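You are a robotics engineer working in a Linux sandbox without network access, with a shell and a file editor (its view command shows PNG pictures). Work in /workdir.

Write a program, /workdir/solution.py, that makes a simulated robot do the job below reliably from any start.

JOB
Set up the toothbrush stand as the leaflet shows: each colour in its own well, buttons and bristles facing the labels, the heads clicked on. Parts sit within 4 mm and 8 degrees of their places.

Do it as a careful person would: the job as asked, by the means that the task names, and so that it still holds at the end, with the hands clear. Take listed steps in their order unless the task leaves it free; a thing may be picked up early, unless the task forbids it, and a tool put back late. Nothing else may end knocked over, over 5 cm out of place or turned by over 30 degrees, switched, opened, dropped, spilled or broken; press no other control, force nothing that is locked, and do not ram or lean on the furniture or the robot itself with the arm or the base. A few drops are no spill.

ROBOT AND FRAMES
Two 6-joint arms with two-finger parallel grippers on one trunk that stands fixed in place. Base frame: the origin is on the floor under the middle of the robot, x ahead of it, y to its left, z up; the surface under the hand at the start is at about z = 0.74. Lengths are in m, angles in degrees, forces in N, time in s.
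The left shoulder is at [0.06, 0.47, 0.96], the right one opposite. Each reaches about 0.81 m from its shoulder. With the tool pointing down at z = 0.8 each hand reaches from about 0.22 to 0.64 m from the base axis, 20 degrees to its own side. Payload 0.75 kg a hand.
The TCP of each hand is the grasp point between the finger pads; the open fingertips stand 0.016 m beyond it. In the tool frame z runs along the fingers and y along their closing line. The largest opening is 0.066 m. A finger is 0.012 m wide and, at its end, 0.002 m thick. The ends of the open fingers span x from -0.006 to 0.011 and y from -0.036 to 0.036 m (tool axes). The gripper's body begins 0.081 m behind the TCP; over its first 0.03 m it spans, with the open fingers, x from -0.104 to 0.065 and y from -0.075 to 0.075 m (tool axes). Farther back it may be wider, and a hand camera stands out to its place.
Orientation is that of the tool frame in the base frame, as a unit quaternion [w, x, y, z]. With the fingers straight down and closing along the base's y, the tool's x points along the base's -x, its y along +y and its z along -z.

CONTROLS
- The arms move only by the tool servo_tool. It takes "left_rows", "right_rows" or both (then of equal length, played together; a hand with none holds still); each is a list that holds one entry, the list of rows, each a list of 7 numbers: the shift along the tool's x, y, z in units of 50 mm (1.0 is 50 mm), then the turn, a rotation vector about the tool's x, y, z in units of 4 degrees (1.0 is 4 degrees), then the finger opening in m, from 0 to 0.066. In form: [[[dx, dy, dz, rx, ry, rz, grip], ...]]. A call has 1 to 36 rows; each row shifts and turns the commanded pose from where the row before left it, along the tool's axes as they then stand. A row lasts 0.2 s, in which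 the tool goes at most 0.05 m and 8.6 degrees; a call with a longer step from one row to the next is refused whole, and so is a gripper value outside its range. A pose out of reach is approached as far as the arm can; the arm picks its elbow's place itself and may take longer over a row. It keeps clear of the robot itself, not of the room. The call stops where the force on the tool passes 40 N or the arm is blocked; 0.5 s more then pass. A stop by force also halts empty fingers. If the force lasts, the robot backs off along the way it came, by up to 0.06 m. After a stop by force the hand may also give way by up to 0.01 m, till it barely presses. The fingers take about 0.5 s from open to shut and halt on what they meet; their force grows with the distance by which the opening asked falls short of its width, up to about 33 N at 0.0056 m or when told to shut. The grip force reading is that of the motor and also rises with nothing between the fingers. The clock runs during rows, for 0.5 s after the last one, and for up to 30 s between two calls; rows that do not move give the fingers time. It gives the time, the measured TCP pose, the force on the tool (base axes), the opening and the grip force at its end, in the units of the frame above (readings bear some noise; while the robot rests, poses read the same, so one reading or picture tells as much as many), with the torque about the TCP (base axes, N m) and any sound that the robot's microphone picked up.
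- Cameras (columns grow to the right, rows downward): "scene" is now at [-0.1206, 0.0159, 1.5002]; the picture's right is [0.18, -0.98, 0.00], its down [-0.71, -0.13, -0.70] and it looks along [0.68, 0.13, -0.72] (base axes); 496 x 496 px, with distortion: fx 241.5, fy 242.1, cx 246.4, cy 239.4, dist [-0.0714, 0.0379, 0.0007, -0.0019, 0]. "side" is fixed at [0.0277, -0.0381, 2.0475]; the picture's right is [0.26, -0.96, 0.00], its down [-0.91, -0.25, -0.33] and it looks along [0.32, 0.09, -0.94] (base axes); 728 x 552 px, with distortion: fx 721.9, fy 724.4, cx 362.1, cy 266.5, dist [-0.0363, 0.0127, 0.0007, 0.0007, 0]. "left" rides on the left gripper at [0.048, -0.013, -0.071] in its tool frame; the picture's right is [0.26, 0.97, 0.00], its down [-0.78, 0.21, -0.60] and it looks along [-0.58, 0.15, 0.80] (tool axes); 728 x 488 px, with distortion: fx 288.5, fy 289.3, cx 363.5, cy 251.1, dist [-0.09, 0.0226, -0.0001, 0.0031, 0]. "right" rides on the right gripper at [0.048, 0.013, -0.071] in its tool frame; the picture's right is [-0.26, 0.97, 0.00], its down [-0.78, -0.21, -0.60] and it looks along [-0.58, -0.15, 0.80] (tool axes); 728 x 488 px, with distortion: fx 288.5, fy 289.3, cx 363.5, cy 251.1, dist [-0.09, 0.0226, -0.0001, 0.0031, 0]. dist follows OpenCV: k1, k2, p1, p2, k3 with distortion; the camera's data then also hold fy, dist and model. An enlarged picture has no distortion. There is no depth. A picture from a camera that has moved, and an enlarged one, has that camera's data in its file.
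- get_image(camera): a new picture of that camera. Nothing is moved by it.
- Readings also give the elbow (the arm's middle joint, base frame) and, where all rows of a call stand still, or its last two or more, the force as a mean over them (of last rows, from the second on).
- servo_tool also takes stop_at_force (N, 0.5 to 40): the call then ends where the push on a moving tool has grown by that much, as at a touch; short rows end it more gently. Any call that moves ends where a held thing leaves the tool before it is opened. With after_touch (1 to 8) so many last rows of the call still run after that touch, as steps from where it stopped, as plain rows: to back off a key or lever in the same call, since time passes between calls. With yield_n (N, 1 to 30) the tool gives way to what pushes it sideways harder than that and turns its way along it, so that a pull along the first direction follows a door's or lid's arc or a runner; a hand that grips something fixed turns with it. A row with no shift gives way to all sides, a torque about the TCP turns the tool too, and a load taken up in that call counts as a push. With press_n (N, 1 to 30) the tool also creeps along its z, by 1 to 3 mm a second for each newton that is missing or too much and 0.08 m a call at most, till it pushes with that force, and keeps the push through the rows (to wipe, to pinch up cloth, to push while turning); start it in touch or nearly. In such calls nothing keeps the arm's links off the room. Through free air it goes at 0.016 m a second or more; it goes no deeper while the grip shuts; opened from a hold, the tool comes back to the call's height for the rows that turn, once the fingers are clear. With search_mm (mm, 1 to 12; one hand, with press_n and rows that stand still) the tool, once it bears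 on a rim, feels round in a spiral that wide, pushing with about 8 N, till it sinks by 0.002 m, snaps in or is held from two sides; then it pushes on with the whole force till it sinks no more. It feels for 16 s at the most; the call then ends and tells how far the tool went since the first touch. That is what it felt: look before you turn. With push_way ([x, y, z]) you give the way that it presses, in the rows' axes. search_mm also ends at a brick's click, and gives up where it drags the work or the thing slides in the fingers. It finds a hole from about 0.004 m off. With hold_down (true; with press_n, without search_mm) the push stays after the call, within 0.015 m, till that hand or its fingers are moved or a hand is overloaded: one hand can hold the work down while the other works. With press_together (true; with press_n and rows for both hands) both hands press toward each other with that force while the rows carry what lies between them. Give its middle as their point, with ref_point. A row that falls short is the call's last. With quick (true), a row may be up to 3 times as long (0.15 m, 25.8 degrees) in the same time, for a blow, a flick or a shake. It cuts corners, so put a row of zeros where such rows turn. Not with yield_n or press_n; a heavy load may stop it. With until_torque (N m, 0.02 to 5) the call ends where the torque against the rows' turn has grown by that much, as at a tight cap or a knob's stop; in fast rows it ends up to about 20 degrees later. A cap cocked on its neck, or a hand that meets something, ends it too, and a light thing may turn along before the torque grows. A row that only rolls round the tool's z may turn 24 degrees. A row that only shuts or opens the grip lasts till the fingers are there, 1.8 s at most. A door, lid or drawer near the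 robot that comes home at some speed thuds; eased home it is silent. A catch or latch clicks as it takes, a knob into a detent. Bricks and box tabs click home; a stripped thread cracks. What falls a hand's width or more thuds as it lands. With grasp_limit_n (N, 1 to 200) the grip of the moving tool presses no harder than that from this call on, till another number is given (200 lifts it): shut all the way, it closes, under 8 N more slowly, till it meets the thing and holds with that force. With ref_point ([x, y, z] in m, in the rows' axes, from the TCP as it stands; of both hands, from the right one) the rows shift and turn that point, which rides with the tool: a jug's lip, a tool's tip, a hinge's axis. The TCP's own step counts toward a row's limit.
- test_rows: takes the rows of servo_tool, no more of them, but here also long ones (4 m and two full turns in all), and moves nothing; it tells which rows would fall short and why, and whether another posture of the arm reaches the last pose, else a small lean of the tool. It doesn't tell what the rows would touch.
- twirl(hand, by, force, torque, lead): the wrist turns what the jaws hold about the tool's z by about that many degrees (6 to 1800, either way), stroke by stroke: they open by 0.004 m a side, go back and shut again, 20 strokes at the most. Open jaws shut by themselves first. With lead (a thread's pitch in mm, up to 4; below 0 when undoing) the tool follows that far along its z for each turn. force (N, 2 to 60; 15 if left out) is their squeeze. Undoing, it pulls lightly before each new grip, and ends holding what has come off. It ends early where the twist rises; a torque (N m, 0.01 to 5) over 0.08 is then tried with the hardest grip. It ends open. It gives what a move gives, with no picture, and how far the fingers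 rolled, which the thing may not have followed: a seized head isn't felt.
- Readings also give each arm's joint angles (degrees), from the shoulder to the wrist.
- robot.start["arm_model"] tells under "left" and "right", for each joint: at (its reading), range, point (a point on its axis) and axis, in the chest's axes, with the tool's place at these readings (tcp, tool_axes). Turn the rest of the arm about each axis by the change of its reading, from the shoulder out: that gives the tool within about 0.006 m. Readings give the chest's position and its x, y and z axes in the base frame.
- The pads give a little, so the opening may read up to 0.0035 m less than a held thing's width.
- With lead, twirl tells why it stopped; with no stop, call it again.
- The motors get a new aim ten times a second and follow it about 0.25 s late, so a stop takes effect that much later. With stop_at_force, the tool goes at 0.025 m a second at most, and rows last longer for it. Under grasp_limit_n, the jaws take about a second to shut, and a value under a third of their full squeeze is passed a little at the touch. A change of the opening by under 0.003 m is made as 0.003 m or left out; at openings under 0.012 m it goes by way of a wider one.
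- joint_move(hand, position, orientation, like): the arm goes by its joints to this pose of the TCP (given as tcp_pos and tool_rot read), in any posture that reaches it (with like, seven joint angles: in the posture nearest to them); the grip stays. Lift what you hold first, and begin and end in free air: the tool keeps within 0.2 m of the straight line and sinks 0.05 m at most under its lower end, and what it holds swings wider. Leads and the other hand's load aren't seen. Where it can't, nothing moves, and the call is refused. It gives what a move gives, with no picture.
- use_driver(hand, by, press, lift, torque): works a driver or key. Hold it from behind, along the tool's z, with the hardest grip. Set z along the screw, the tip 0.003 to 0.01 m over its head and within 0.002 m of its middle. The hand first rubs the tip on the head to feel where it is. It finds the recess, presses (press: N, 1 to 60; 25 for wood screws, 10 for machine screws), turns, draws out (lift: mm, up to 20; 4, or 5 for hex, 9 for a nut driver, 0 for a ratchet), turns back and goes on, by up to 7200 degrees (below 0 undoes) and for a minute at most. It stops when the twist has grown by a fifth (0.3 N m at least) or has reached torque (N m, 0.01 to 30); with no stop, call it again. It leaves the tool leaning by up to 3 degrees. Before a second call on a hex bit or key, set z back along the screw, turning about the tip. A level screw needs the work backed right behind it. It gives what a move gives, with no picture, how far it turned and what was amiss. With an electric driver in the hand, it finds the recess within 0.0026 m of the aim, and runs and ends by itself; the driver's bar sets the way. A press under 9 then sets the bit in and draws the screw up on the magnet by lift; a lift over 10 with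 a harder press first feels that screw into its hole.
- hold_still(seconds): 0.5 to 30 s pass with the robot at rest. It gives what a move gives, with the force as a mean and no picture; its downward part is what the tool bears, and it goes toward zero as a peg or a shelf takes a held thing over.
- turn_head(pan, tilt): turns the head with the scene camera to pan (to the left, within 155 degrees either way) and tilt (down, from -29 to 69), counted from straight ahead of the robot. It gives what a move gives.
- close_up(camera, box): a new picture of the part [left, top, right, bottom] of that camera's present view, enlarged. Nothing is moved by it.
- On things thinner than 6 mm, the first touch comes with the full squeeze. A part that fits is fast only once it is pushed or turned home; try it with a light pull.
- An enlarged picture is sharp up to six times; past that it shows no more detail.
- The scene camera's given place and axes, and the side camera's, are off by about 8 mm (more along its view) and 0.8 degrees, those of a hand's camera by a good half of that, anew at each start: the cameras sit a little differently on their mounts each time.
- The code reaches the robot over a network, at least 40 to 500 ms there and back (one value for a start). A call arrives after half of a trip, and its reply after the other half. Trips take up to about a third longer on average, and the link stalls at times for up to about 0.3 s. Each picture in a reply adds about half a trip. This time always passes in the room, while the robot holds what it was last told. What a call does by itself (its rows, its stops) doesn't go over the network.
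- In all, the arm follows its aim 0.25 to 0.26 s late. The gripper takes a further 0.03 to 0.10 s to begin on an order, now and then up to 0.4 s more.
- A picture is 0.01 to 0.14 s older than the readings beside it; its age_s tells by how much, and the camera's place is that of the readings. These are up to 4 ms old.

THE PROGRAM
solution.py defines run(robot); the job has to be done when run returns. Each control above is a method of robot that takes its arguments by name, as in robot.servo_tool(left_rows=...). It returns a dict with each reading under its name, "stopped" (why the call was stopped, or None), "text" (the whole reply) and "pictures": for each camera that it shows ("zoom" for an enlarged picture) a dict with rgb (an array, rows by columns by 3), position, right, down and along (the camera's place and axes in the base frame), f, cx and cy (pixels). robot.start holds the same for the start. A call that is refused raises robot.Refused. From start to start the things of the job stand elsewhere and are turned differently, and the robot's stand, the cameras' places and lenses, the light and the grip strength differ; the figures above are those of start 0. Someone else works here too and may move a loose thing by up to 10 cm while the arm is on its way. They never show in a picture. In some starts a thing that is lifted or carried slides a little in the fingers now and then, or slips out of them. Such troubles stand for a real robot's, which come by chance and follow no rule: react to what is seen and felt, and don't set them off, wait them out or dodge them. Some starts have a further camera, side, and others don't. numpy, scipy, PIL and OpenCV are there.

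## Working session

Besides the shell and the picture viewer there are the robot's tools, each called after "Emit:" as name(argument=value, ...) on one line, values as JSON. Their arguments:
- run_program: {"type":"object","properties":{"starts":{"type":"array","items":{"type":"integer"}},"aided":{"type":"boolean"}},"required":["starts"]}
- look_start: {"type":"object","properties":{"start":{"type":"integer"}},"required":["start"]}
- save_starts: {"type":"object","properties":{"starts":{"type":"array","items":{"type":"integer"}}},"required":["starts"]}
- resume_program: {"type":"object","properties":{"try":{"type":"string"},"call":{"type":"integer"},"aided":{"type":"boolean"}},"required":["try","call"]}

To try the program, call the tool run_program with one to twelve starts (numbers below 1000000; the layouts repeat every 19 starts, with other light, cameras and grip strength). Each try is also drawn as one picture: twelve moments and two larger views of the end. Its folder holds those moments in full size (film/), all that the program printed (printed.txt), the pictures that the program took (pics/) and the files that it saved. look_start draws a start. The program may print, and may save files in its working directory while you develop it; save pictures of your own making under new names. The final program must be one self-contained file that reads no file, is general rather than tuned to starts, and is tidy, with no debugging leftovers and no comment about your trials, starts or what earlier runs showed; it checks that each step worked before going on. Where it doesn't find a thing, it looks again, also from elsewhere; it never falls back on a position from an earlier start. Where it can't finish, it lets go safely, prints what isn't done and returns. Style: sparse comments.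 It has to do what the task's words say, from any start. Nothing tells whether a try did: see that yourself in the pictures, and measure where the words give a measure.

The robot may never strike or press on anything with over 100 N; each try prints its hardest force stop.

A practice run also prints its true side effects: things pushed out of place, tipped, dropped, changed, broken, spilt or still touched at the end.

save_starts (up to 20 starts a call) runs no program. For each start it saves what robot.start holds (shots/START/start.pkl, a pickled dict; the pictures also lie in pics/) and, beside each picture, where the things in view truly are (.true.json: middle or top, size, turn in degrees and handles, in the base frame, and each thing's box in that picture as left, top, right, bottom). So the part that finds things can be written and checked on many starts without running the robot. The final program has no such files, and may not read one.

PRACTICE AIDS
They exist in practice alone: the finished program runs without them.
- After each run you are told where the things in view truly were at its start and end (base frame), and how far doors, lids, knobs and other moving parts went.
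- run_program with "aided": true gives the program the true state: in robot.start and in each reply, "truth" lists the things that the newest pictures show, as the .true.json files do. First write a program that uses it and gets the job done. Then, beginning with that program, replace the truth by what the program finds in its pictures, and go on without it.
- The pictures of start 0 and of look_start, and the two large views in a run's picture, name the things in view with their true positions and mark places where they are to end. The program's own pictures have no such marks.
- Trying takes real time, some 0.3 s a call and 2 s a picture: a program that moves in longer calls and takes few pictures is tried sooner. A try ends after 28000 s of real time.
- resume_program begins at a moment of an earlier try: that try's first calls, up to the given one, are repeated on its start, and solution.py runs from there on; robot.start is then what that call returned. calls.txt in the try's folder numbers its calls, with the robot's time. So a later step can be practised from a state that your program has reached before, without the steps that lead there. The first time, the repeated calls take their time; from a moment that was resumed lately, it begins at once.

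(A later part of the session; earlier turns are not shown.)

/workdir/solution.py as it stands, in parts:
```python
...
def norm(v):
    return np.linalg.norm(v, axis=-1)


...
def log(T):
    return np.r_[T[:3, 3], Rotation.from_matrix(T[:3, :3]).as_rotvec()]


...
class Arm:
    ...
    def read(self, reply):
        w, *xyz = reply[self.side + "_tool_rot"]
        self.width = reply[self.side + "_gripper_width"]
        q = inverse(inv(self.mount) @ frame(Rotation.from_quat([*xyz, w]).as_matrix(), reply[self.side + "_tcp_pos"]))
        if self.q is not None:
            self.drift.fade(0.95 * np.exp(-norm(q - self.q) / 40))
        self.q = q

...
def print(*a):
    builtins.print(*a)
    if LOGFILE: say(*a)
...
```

Emit:
run_program(starts=[93,94,95,96,97,98,99,100,101,102,103,104], aided=true)

```text
start 93: the program ran to its end; ended at 1805 s after 869 calls; force stops 0; side effects: none; picture: runs/031_start93/film.png
truly, at the start (base frame, m): toothbrush stand middle [0.468, 0.236, 0.753], turned 21.0 degrees; pink brush handle middle [0.537, 0.461, 0.831], turned -41.0 degrees; pink ring middle [0.414, 0.479, 0.744], turned -15.0 degrees; brush hood middle [0.561, -0.02, 0.785], turned -12.0 degrees; blue brush handle middle [0.469, 0.497, 0.831], turned -121.0 degrees; blue ring middle [0.344, 0.511, 0.744], turned 51.0 degrees; brush hood middle [0.323, 0.008, 0.785], turned -3.0 degrees; green brush handle middle [0.398, 0.422, 0.831], turned -95.0 degrees; green ring middle [0.306, 0.124, 0.744], turned -56.0 degrees; brush hood middle [0.272, -0.051, 0.785], turned -44.0 degrees; sand timer middle [0.401, -0.071, 0.781], turned 16.0 degrees; brush head middle [0.458, 0.074, 0.786], turned -85.0 degrees; brush head middle [0.462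, 0.029, 0.786], turned -85.0 degrees; brush head middle [0.466, -0.016, 0.786], turned -85.0 degrees; peg block middle [0.463, 0.029, 0.75], turned -85.0 degrees
truly, at the end (base frame, m): toothbrush stand middle [0.468, 0.236, 0.753], turned 21.0 degrees; pink brush handle middle [0.393, 0.213, 0.837], turned 21.0 degrees; pink ring middle [0.393, 0.213, 0.9], turned 77.0 degrees; brush hood middle [0.49, 0.249, 0.941], turned -89.0 degrees; blue brush handle middle [0.442, 0.231, 0.837], turned 22.0 degrees; blue ring middle [0.442, 0.231, 0.9], turned 4.0 degrees; brush hood middle [0.394, 0.213, 0.941], turned 20.0 degrees; green brush handle middle [0.491, 0.249, 0.837], turned 23.0 degrees; green ring middle [0.491, 0.249, 0.9], turned -33.0 degrees; brush hood middle [0.442, 0.231, 0.941], turned 43.0 degrees; sand timer middle [0.54, 0.268, 0.791], turned 61.0 degrees; brush head middle [0.491, 0.248, 0.941], turned 20.0 degrees; brush head middle [0.442, 0.23, 0.941], turned 21.0 degrees; brush head middle [0.394, 0.212, 0.941], turned 20.0 degrees
Done.
real 2059 cpu 126 calls 869 pics 158 sim 1804

start 94: the program ran to its end; ended at 1354 s after 886 calls; force stops 0; side effects: none; picture: runs/031_start94/film.png
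truly, at the start (base frame, m): toothbrush stand middle [0.379, 0.085, 0.753], turned -88.0 degrees; pink brush handle middle [0.36, 0.315, 0.831], turned -61.0 degrees; pink ring middle [0.502, 0.473, 0.744], turned -80.0 degrees; brush hood middle [0.58, 0.157, 0.785], turned 51.0 degrees; blue brush handle middle [0.483, 0.34, 0.831], turned -128.0 degrees; blue ring middle [0.477, 0.283, 0.744], turned -124.0 degrees; brush hood middle [0.28, 0.056, 0.785], turned -51.0 degrees; green brush handle middle [0.493, 0.191, 0.831], turned -101.0 degrees; green ring middle [0.551, 0.281, 0.744], turned 125.0 degrees; brush hood middle [0.509, 0.11, 0.785], turned 128.0 degrees; sand timer middle [0.541, -0.181, 0.781], turned -78.0 degrees; brush head middle [0.42, -0.09, 0.786], turned -126.0 degrees; brush head middle [0.394, -0.127, 0.786], turned -126.0 degrees; brush head middle [0.368, -0.163, 0.786], turned -126.0 degrees; peg block middle [0.395, -0.127, 0.75], turned -126.0 degrees; toothbrush stand leaflet middle [0.748, 0.185, 0.873], turned -95.0 degrees
truly, at the end (base frame, m): toothbrush stand middle [0.379, 0.085, 0.753], turned -88.0 degrees; pink brush handle middle [0.379, 0.164, 0.837], turned -87.0 degrees; pink ring middle [0.379, 0.163, 0.9], turned 9.0 degrees; brush hood middle [0.382, 0.111, 0.941], turned 17.0 degrees; blue brush handle middle [0.382, 0.112, 0.837], turned -88.0 degrees; blue ring middle [0.382, 0.112, 0.9], turned -12.0 degrees; brush hood middle [0.38, 0.163, 0.941], turned -172.0 degrees; green brush handle middle [0.384, 0.06, 0.837], turned -85.0 degrees; green ring middle [0.384, 0.06, 0.9], turned 98.0 degrees; brush hood middle [0.384, 0.059, 0.941], turned 119.0 degrees; sand timer middle [0.386, 0.008, 0.791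], turned -50.0 degrees; brush head middle [0.383, 0.06, 0.941], turned -86.0 degrees; brush head middle [0.378, 0.164, 0.941], turned -87.0 degrees; brush head middle [0.381, 0.112, 0.941], turned -88.0 degrees
Done.
real 1698 cpu 140 calls 886 pics 161 sim 1354

start 95: the program ran to its end; ended at 1462 s after 846 calls; force stops 0; side effects: none; picture: runs/031_start95/film.png
truly, at the start (base frame, m): toothbrush stand middle [0.361, 0.069, 0.753], turned -67.0 degrees; pink brush handle middle [0.576, 0.253, 0.831], turned -60.0 degrees; pink ring middle [0.482, 0.138, 0.744], turned -134.0 degrees; brush hood middle [0.602, -0.142, 0.785], turned -1.0 degrees; blue brush handle middle [0.357, 0.442, 0.831], turned -138.0 degrees; blue ring middle [0.511, 0.052, 0.744], turned 4.0 degrees; brush hood middle [0.443, -0.1, 0.785], turned -41.0 degrees; green brush handle middle [0.364, 0.325, 0.831], turned -55.0 degrees; green ring middle [0.508, 0.189, 0.744], turned -84.0 degrees; brush hood middle [0.513, -0.231, 0.785], turned -9.0 degrees; sand timer middle [0.486, -0.011, 0.781], turned 127.0 degrees; brush head middle [0.308, -0.129, 0.786], turned -68.0 degrees; brush head middle [0.325, -0.171, 0.786], turned -68.0 degrees; brush head middle [0.341, -0.213, 0.786], turned -68.0 degrees; peg block middle [0.326, -0.171, 0.75], turned -68.0 degrees; toothbrush stand leaflet middle [0.744, 0.161, 0.873], turned -93.0 degrees
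truly, at the end (base frame, m): toothbrush stand middle [0.361, 0.069, 0.753], turned -67.0 degrees; pink brush handle middle [0.334, 0.142, 0.837], turned -67.0 degrees; pink ring middle [0.335, 0.142, 0.9], turned -143.0 degrees; brush hood middle [0.376, 0.046, 0.941], turned 27.0 degrees; blue brush handle middle [0.355, 0.094, 0.837], turned -65.0 degrees; blue ring middle [0.355, 0.095, 0.9], turned -8.0 degrees; brush hood middle [0.354, 0.094, 0.941], turned -72.0 degrees; green brush handle middle [0.376, 0.047, 0.837], turned -67.0 degrees; green ring middle [0.376, 0.046, 0.9], turned -101.0 degrees; brush hood middle [0.334, 0.143, 0.941], turned 70.0 degrees; sand timer middle [0.396, -0.001, 0.791], turned 134.0 degrees; brush head middle [0.333, 0.142, 0.941], turned -65.0 degrees; brush head middle [0.375, 0.046, 0.941], turned -67.0 degrees; brush head middle [0.354, 0.094, 0.941], turned -67.0 degrees
Done.
real 1759 cpu 130 calls 846 pics 159 sim 1462

start 96: the program ran to its end; ended at 1653 s after 936 calls; force stops 0; side effects: none; picture: runs/031_start96/film.png
truly, at the start (base frame, m): toothbrush stand middle [0.424, 0.095, 0.753], turned -94.0 degrees; pink brush handle middle [0.475, 0.34, 0.831], turned -94.0 degrees; pink ring middle [0.426, 0.371, 0.744], turned -40.0 degrees; brush hood middle [0.574, -0.213, 0.785], turned -47.0 degrees; blue brush handle middle [0.531, 0.306, 0.831], turned -98.0 degrees; blue ring middle [0.513, 0.174, 0.744], turned 17.0 degrees; brush hood middle [0.255, -0.1, 0.785], turned 2.0 degrees; green brush handle middle [0.62, 0.202, 0.831], turned -84.0 degrees; green ring middle [0.395, 0.475, 0.744], turned 94.0 degrees; brush hood middle [0.543, -0.033, 0.785], turned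 -81.0 degrees; sand timer middle [0.342, 0.136, 0.781], turned -153.0 degrees; brush head middle [0.363, -0.088, 0.786], turned -76.0 degrees; brush head middle [0.374, -0.132, 0.786], turned -76.0 degrees; brush head middle [0.385, -0.176, 0.786], turned -76.0 degrees; peg block middle [0.375, -0.132, 0.75], turned -76.0 degrees
truly, at the end (base frame, m): toothbrush stand middle [0.424, 0.095, 0.753], turned -94.0 degrees; pink brush handle middle [0.433, 0.172, 0.837], turned -92.0 degrees; pink ring middle [0.434, 0.172, 0.9], turned 71.0 degrees; brush hood middle [0.431, 0.121, 0.941], turned -65.0 degrees; blue brush handle middle [0.43, 0.121, 0.837], turned -94.0 degrees; blue ring middle [0.43, 0.121, 0.9], turned 86.0 degrees; brush hood middle [0.427, 0.069, 0.941], turned 9.0 degrees; green brush handle middle [0.426, 0.069, 0.837], turned -94.0 degrees; green ring middle [0.426, 0.069, 0.9], turned 170.0 degrees; brush hood middle [0.434, 0.172, 0.941], turned 178.0 degrees; sand timer middle [0.423, 0.016, 0.791], turned -167.0 degrees; brush head middle [0.429, 0.121, 0.941], turned -93.0 degrees; brush head middle [0.432, 0.172, 0.941], turned -93.0 degrees; brush head middle [0.425, 0.069, 0.941], turned -93.0 degrees
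Done.
real 2028 cpu 173 calls 936 pics 169 sim 1652

start 97: the program ran to its end; ended at 2160 s after 1150 calls; force stops 0; side effects: none; picture: runs/031_start97/film.png
truly, at the start (base frame, m): toothbrush stand middle [0.5, 0.169, 0.753], turned 112.0 degrees; pink brush handle middle [0.635, 0.349, 0.831], turned -82.0 degrees; pink ring middle [0.587, 0.364, 0.744], turned -148.0 degrees; brush hood middle [0.301, 0.165, 0.785], turned 172.0 degrees; blue brush handle middle [0.479, 0.342, 0.831], turned -73.0 degrees; blue ring middle [0.357, 0.115, 0.744], turned 2.0 degrees; brush hood middle [0.301, 0.087, 0.785], turned -68.0 degrees; green brush handle middle [0.637, 0.235, 0.831], turned -74.0 degrees; green ring middle [0.267, 0.291, 0.744], turned 121.0 degrees; brush hood middle [0.583, -0.2, 0.785], turned 164.0 degrees; sand timer middle [0.498, -0.232, 0.781], turned 128.0 degrees; brush head middle [0.502, -0.008, 0.786], turned -93.0 degrees; brush head middle [0.5, -0.053, 0.786], turned -93.0 degrees; brush head middle [0.497, -0.098, 0.786], turned -93.0 degrees; peg block middle [0.501, -0.053, 0.75], turned -93.0 degrees
truly, at the end (base frame, m): toothbrush stand middle [0.5, 0.169, 0.753], turned 112.0 degrees; pink brush handle middle [0.525, 0.095, 0.837], turned 110.0 degrees; pink ring middle [0.525, 0.096, 0.9], turned 169.0 degrees; brush hood middle [0.507, 0.142, 0.941], turned 36.0 degrees; blue brush handle middle [0.506, 0.143, 0.837], turned 112.0 degrees; blue ring middle [0.506, 0.143, 0.9], turned 157.0 degrees; brush hood middle [0.525, 0.096, 0.941], turned 159.0 degrees; green brush handle middle [0.486, 0.192, 0.837], turned 111.0 degrees; green ring middle [0.486, 0.191, 0.9], turned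 8.0 degrees; brush hood middle [0.486, 0.191, 0.941], turned 91.0 degrees; sand timer middle [0.467, 0.24, 0.791], turned -37.0 degrees; brush head middle [0.487, 0.192, 0.941], turned 113.0 degrees; brush head middle [0.507, 0.144, 0.941], turned 114.0 degrees; brush head middle [0.526, 0.096, 0.941], turned 113.0 degrees
Done.
real 2455 cpu 159 calls 1150 pics 205 sim 2160

start 98: the program ran to its end; ended at 1530 s after 953 calls; force stops 0; side effects: none; picture: runs/031_start98/film.png
truly, at the start (base frame, m): toothbrush stand middle [0.436, 0.224, 0.753], turned -175.0 degrees; pink brush handle middle [0.394, 0.401, 0.831], turned -88.0 degrees; pink ring middle [0.3, 0.311, 0.744], turned 177.0 degrees; brush hood middle [0.5, -0.184, 0.785], turned 96.0 degrees; blue brush handle middle [0.539, 0.36, 0.831], turned -114.0 degrees; blue ring middle [0.238, 0.245, 0.744], turned -93.0 degrees; brush hood middle [0.348, 0.083, 0.785], turned -5.0 degrees; green brush handle middle [0.484, 0.333, 0.831], turned -61.0 degrees; green ring middle [0.391, 0.495, 0.744], turned -79.0 degrees; brush hood middle [0.518, 0.133, 0.785], turned -69.0 degrees; sand timer middle [0.258, 0.072, 0.781], turned -114.0 degrees; brush head middle [0.301, -0.049, 0.786], turned -88.0 degrees; brush head middle [0.303, -0.094, 0.786], turned -88.0 degrees; brush head middle [0.305, -0.139, 0.786], turned -88.0 degrees; peg block middle [0.304, -0.094, 0.75], turned -88.0 degrees; toothbrush stand leaflet middle [0.708, 0.039, 0.873], turned -93.0 degrees
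truly, at the end (base frame, m): toothbrush stand middle [0.436, 0.224, 0.753], turned -175.0 degrees; pink brush handle middle [0.514, 0.226, 0.837], turned -175.0 degrees; pink ring middle [0.514, 0.227, 0.9], turned 64.0 degrees; brush hood middle [0.411, 0.216, 0.941], turned 118.0 degrees; blue brush handle middle [0.462, 0.222, 0.837], turned -175.0 degrees; blue ring middle [0.462, 0.223, 0.9], turned 75.0 degrees; brush hood middle [0.514, 0.226, 0.941], turned -97.0 degrees; green brush handle middle [0.41, 0.218, 0.837], turned -175.0 degrees; green ring middle [0.41, 0.217, 0.9], turned 116.0 degrees; brush hood middle [0.462, 0.223, 0.941], turned -137.0 degrees; sand timer middle [0.359, 0.213, 0.791], turned -94.0 degrees; brush head middle [0.514, 0.227, 0.941], turned -178.0 degrees; brush head middle [0.462, 0.223, 0.941], turned -175.0 degrees; brush head middle [0.41, 0.219, 0.941], turned -175.0 degrees
Done.
real 1941 cpu 152 calls 953 pics 173 sim 1530

start 99: the program ran to its end; ended at 1612 s after 939 calls; force stops 0; side effects: none; picture: runs/031_start99/film.png
truly, at the start (base frame, m): toothbrush stand middle [0.514, 0.073, 0.753], turned -112.0 degrees; pink brush handle middle [0.346, 0.278, 0.831], turned -113.0 degrees; pink ring middle [0.316, 0.38, 0.744], turned 56.0 degrees; brush hood middle [0.235, -0.117, 0.785], turned -40.0 degrees; blue brush handle middle [0.429, 0.429, 0.831], turned -124.0 degrees; blue ring middle [0.401, 0.084, 0.744], turned -164.0 degrees; brush hood middle [0.588, -0.102, 0.785], turned 81.0 degrees; green brush handle middle [0.395, 0.211, 0.831], turned -99.0 degrees; green ring middle [0.378, 0.387, 0.744], turned -124.0 degrees; brush hood middle [0.499, -0.306,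 0.785], turned -92.0 degrees; sand timer middle [0.344, 0.043, 0.781], turned -47.0 degrees; brush head middle [0.366, -0.099, 0.786], turned -65.0 degrees; brush head middle [0.385, -0.14, 0.786], turned -65.0 degrees; brush head middle [0.404, -0.181, 0.786], turned -65.0 degrees; peg block middle [0.386, -0.14, 0.75], turned -65.0 degrees
truly, at the end (base frame, m): toothbrush stand middle [0.514, 0.073, 0.753], turned -112.0 degrees; pink brush handle middle [0.546, 0.144, 0.837], turned -111.0 degrees; pink ring middle [0.546, 0.144, 0.9], turned 154.0 degrees; brush hood middle [0.527, 0.096, 0.941], turned 44.0 degrees; blue brush handle middle [0.527, 0.095, 0.837], turned -111.0 degrees; blue ring middle [0.527, 0.096, 0.9], turned -139.0 degrees; brush hood middle [0.546, 0.144, 0.941], turned -126.0 degrees; green brush handle middle [0.507, 0.047, 0.837], turned -112.0 degrees; green ring middle [0.508, 0.047, 0.9], turned -4.0 degrees; brush hood middle [0.509, 0.047, 0.941], turned 48.0 degrees; sand timer middle [0.489, -0.001, 0.791], turned -59.0 degrees; brush head middle [0.526, 0.096, 0.941], turned -111.0 degrees; brush head middle [0.545, 0.144, 0.941], turned -111.0 degrees; brush head middle [0.506, 0.047, 0.941], turned -112.0 degrees
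Done.
real 1882 cpu 138 calls 939 pics 170 sim 1611

start 100: the program ran to its end; ended at 1901 s after 1068 calls; force stops 0; side effects: none; picture: runs/031_start100/film.png
truly, at the start (base frame, m): toothbrush stand middle [0.467, 0.193, 0.753], turned 161.0 degrees; pink brush handle middle [0.516, 0.387, 0.831], turned -71.0 degrees; pink ring middle [0.409, 0.362, 0.744], turned -16.0 degrees; brush hood middle [0.457, -0.155, 0.785], turned 21.0 degrees; blue brush handle middle [0.487, 0.465, 0.831], turned -79.0 degrees; blue ring middle [0.282, 0.288, 0.744], turned 108.0 degrees; brush hood middle [0.656, 0.093, 0.785], turned -13.0 degrees; green brush handle middle [0.516, 0.303, 0.831], turned -81.0 degrees; green ring middle [0.569, 0.433, 0.744], turned -56.0 degrees; brush hood middle [0.574, -0.158, 0.785], turned -44.0 degrees; sand timer middle [0.512, 0.077, 0.781], turned 93.0 degrees; brush head middle [0.583, 0.032, 0.786], turned -95.0 degrees; brush head middle [0.579, -0.013, 0.786], turned -95.0 degrees; brush head middle [0.576, -0.057, 0.786], turned -95.0 degrees; peg block middle [0.58, -0.013, 0.75], turned -95.0 degrees
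truly, at the end (base frame, m): toothbrush stand middle [0.467, 0.193, 0.753], turned 161.0 degrees; pink brush handle middle [0.539, 0.164, 0.837], turned 162.0 degrees; pink ring middle [0.539, 0.164, 0.9], turned 96.0 degrees; brush hood middle [0.491, 0.182, 0.941], turned 58.0 degrees; blue brush handle middle [0.49, 0.181, 0.837], turned 162.0 degrees; blue ring middle [0.49, 0.182, 0.9], turned -127.0 degrees; brush hood middle [0.539, 0.163, 0.941], turned 2.0 degrees; green brush handle middle [0.441, 0.197, 0.837], turned 164.0 degrees; green ring middle [0.44, 0.197, 0.9], turned -88.0 degrees; brush hood middle [0.441, 0.197, 0.941], turned -13.0 degrees; sand timer middle [0.391, 0.214, 0.791], turned -36.0 degrees; brush head middle [0.54, 0.165, 0.941], turned 162.0 degrees; brush head middle [0.49, 0.182, 0.941], turned 161.0 degrees; brush head middle [0.441, 0.198, 0.941], turned 165.0 degrees
Done.
real 2347 cpu 177 calls 1068 pics 196 sim 1900

start 101: the program ran to its end; ended at 1702 s after 908 calls; force stops 0; side effects: none; picture: runs/031_start101/film.png
truly, at the start (base frame, m): toothbrush stand middle [0.518, 0.147, 0.753], turned 4.0 degrees; pink brush handle middle [0.546, 0.314, 0.831], turned -55.0 degrees; pink ring middle [0.346, 0.308, 0.744], turned -142.0 degrees; brush hood middle [0.218, 0.031, 0.785], turned 8.0 degrees; blue brush handle middle [0.449, 0.429, 0.831], turned -127.0 degrees; blue ring middle [0.547, 0.249, 0.744], turned -74.0 degrees; brush hood middle [0.544, -0.164, 0.785], turned 62.0 degrees; green brush handle middle [0.44, 0.266, 0.831], turned -106.0 degrees; green ring middle [0.486, 0.283, 0.744], turned 86.0 degrees; brush hood middle [0.277, 0.016, 0.785], turned 112.0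 degrees; sand timer middle [0.359, 0.164, 0.781], turned 117.0 degrees; brush head middle [0.412, 0.025, 0.786], turned -65.0 degrees; brush head middle [0.431, -0.015, 0.786], turned -65.0 degrees; brush head middle [0.45, -0.056, 0.786], turned -65.0 degrees; peg block middle [0.432, -0.015, 0.75], turned -65.0 degrees; toothbrush stand leaflet middle [0.751, 0.216, 0.873], turned -91.0 degrees
truly, at the end (base frame, m): toothbrush stand middle [0.518, 0.147, 0.753], turned 4.0 degrees; pink brush handle middle [0.44, 0.147, 0.837], turned 3.0 degrees; pink ring middle [0.44, 0.147, 0.9], turned -17.0 degrees; brush hood middle [0.493, 0.15, 0.941], turned -157.0 degrees; blue brush handle middle [0.492, 0.15, 0.837], turned 5.0 degrees; blue ring middle [0.492, 0.15, 0.9], turned -90.0 degrees; brush hood middle [0.44, 0.147, 0.941], turned 5.0 degrees; green brush handle middle [0.544, 0.153, 0.837], turned 4.0 degrees; green ring middle [0.544, 0.153, 0.9], turned 74.0 degrees; brush hood middle [0.544, 0.153, 0.941], turned -83.0 degrees; sand timer middle [0.595, 0.157, 0.791], turned -89.0 degrees; brush head middle [0.492, 0.149, 0.941], turned 5.0 degrees; brush head middle [0.544, 0.152, 0.941], turned 6.0 degrees; brush head middle [0.44, 0.146, 0.941], turned 4.0 degrees
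Setback: the blue ring is not where it was
  LOSE blue ring call 424 pic 83
Done.
real 1985 cpu 126 calls 908 pics 169 sim 1701

start 102: the program ran to its end; ended at 1517 s after 945 calls; force stops 0; side effects: none; picture: runs/031_start102/film.png
truly, at the start (base frame, m): toothbrush stand middle [0.583, 0.146, 0.753], turned -83.0 degrees; pink brush handle middle [0.402, 0.27, 0.831], turned -44.0 degrees; pink ring middle [0.421, 0.355, 0.744], turned -169.0 degrees; brush hood middle [0.277, -0.145, 0.785], turned 135.0 degrees; blue brush handle middle [0.531, 0.386, 0.831], turned -82.0 degrees; blue ring middle [0.512, 0.323, 0.744], turned 116.0 degrees; brush hood middle [0.474, 0.08, 0.785], turned -162.0 degrees; green brush handle middle [0.484, 0.259, 0.831], turned -86.0 degrees; green ring middle [0.486, 0.133, 0.744], turned 62.0 degrees; brush hood middle [0.493, -0.013, 0.785], turned 107.0 degrees; sand timer middle [0.4, 0.138, 0.781], turned 91.0 degrees; brush head middle [0.46, -0.11, 0.786], turned -92.0 degrees; brush head middle [0.459, -0.155, 0.786], turned -92.0 degrees; brush head middle [0.457, -0.2, 0.786], turned -92.0 degrees; peg block middle [0.46, -0.155, 0.75], turned -92.0 degrees
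truly, at the end (base frame, m): toothbrush stand middle [0.583, 0.146, 0.753], turned -83.0 degrees; pink brush handle middle [0.577, 0.224, 0.837], turned -80.0 degrees; pink ring middle [0.578, 0.223, 0.9], turned -39.0 degrees; brush hood middle [0.59, 0.12, 0.941], turned -173.0 degrees; blue brush handle middle [0.584, 0.172, 0.837], turned -82.0 degrees; blue ring middle [0.584, 0.172, 0.9], turned -143.0 degrees; brush hood middle [0.579, 0.223, 0.941], turned -157.0 degrees; green brush handle middle [0.59, 0.12, 0.837], turned -82.0 degrees; green ring middle [0.59, 0.12, 0.9], turned 75.0 degrees; brush hood middle [0.584, 0.172, 0.941], turned 94.0 degrees; sand timer middle [0.596, 0.068, 0.791], turned -22.0 degrees; brush head middle [0.589, 0.12, 0.941], turned -83.0 degrees; brush head middle [0.576, 0.223, 0.941], turned -82.0 degrees; brush head middle [0.583, 0.172, 0.941], turned -82.0 degrees
Done.
real 1860 cpu 128 calls 945 pics 171 sim 1517

start 103: the program ran to its end; ended at 1803 s after 916 calls; force stops 0; side effects: none; picture: runs/031_start103/film.png
truly, at the start (base frame, m): toothbrush stand middle [0.533, 0.031, 0.753], turned 156.0 degrees; pink brush handle middle [0.591, 0.263, 0.831], turned -70.0 degrees; pink ring middle [0.378, 0.117, 0.744], turned -20.0 degrees; brush hood middle [0.534, 0.161, 0.785], turned 66.0 degrees; blue brush handle middle [0.662, 0.325, 0.831], turned -141.0 degrees; blue ring middle [0.345, 0.191, 0.744], turned -141.0 degrees; brush hood middle [0.282, -0.014, 0.785], turned -22.0 degrees; green brush handle middle [0.404, 0.234, 0.831], turned -52.0 degrees; green ring middle [0.552, 0.336, 0.744], turned 145.0 degrees; brush hood middle [0.337, -0.103, 0.785], turned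 -3.0 degrees; sand timer middle [0.281, -0.185, 0.781], turned -172.0 degrees; brush head middle [0.484, -0.114, 0.786], turned -88.0 degrees; brush head middle [0.486, -0.159, 0.786], turned -88.0 degrees; brush head middle [0.488, -0.204, 0.786], turned -88.0 degrees; peg block middle [0.487, -0.159, 0.75], turned -88.0 degrees
truly, at the end (base frame, m): toothbrush stand middle [0.533, 0.031, 0.753], turned 156.0 degrees; pink brush handle middle [0.602, -0.005, 0.837], turned 155.0 degrees; pink ring middle [0.603, -0.005, 0.9], turned 11.0 degrees; brush hood middle [0.508, 0.037, 0.941], turned 3.0 degrees; blue brush handle middle [0.555, 0.016, 0.837], turned 152.0 degrees; blue ring middle [0.556, 0.017, 0.9], turned -11.0 degrees; brush hood middle [0.556, 0.017, 0.941], turned 99.0 degrees; green brush handle middle [0.508, 0.038, 0.837], turned 154.0 degrees; green ring middle [0.507, 0.037, 0.9], turned -2.0 degrees; brush hood middle [0.603, -0.005, 0.941], turned -108.0 degrees; sand timer middle [0.461, 0.059, 0.791], turned 58.0 degrees; brush head middle [0.508, 0.039, 0.941], turned 157.0 degrees; brush head middle [0.556, 0.017, 0.941], turned 156.0 degrees; brush head middle [0.603, -0.004, 0.941], turned 157.0 degrees
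Done.
real 2100 cpu 123 calls 916 pics 160 sim 1802

start 104: the program ran to its end; ended at 1894 s after 1070 calls; force stops 0; side effects: none; picture: runs/031_start104/film.png
truly, at the start (base frame, m): toothbrush stand middle [0.54, 0.18, 0.753], turned 109.0 degrees; pink brush handle middle [0.457, 0.388, 0.831], turned -100.0 degrees; pink ring middle [0.46, 0.642, 0.744], turned -72.0 degrees; brush hood middle [0.397, 0.127, 0.785], turned 105.0 degrees; blue brush handle middle [0.643, 0.513, 0.831], turned -113.0 degrees; blue ring middle [0.348, 0.367, 0.744], turned 178.0 degrees; brush hood middle [0.655, 0.102, 0.785], turned 62.0 degrees; green brush handle middle [0.54, 0.352, 0.831], turned -62.0 degrees; green ring middle [0.589, 0.437, 0.744], turned -49.0 degrees; brush hood middle [0.397, 0.049, 0.785], turned 180.0 degrees; sand timer middle [0.391, 0.261, 0.781], turned 50.0 degrees; brush head middle [0.388, -0.023, 0.786], turned -66.0 degrees; brush head middle [0.406, -0.064, 0.786], turned -66.0 degrees; brush head middle [0.425, -0.105, 0.786], turned -66.0 degrees; peg block middle [0.407, -0.064, 0.75], turned -66.0 degrees
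truly, at the end (base frame, m): toothbrush stand middle [0.54, 0.18, 0.753], turned 109.0 degrees; pink brush handle middle [0.562, 0.105, 0.837], turned 108.0 degrees; pink ring middle [0.562, 0.106, 0.9], turned -9.0 degrees; brush hood middle [0.528, 0.204, 0.941], turned -3.0 degrees; blue brush handle middle [0.545, 0.154, 0.837], turned 110.0 degrees; blue ring middle [0.544, 0.154, 0.9], turned 34.0 degrees; brush hood middle [0.562, 0.105, 0.941], turned 27.0 degrees; green brush handle middle [0.528, 0.204, 0.837], turned 109.0 degrees; green ring middle [0.528, 0.204, 0.9], turned -78.0 degrees; brush hood middle [0.544, 0.154, 0.941], turned -168.0 degrees; sand timer middle [0.511, 0.253, 0.791], turned -166.0 degrees; brush head middle [0.529, 0.204, 0.941], turned 111.0 degrees; brush head middle [0.546, 0.155, 0.941], turned 112.0 degrees; brush head middle [0.563, 0.106, 0.941], turned 111.0 degrees
Done.
real 2168 cpu 150 calls 1070 pics 194 sim 1894
```

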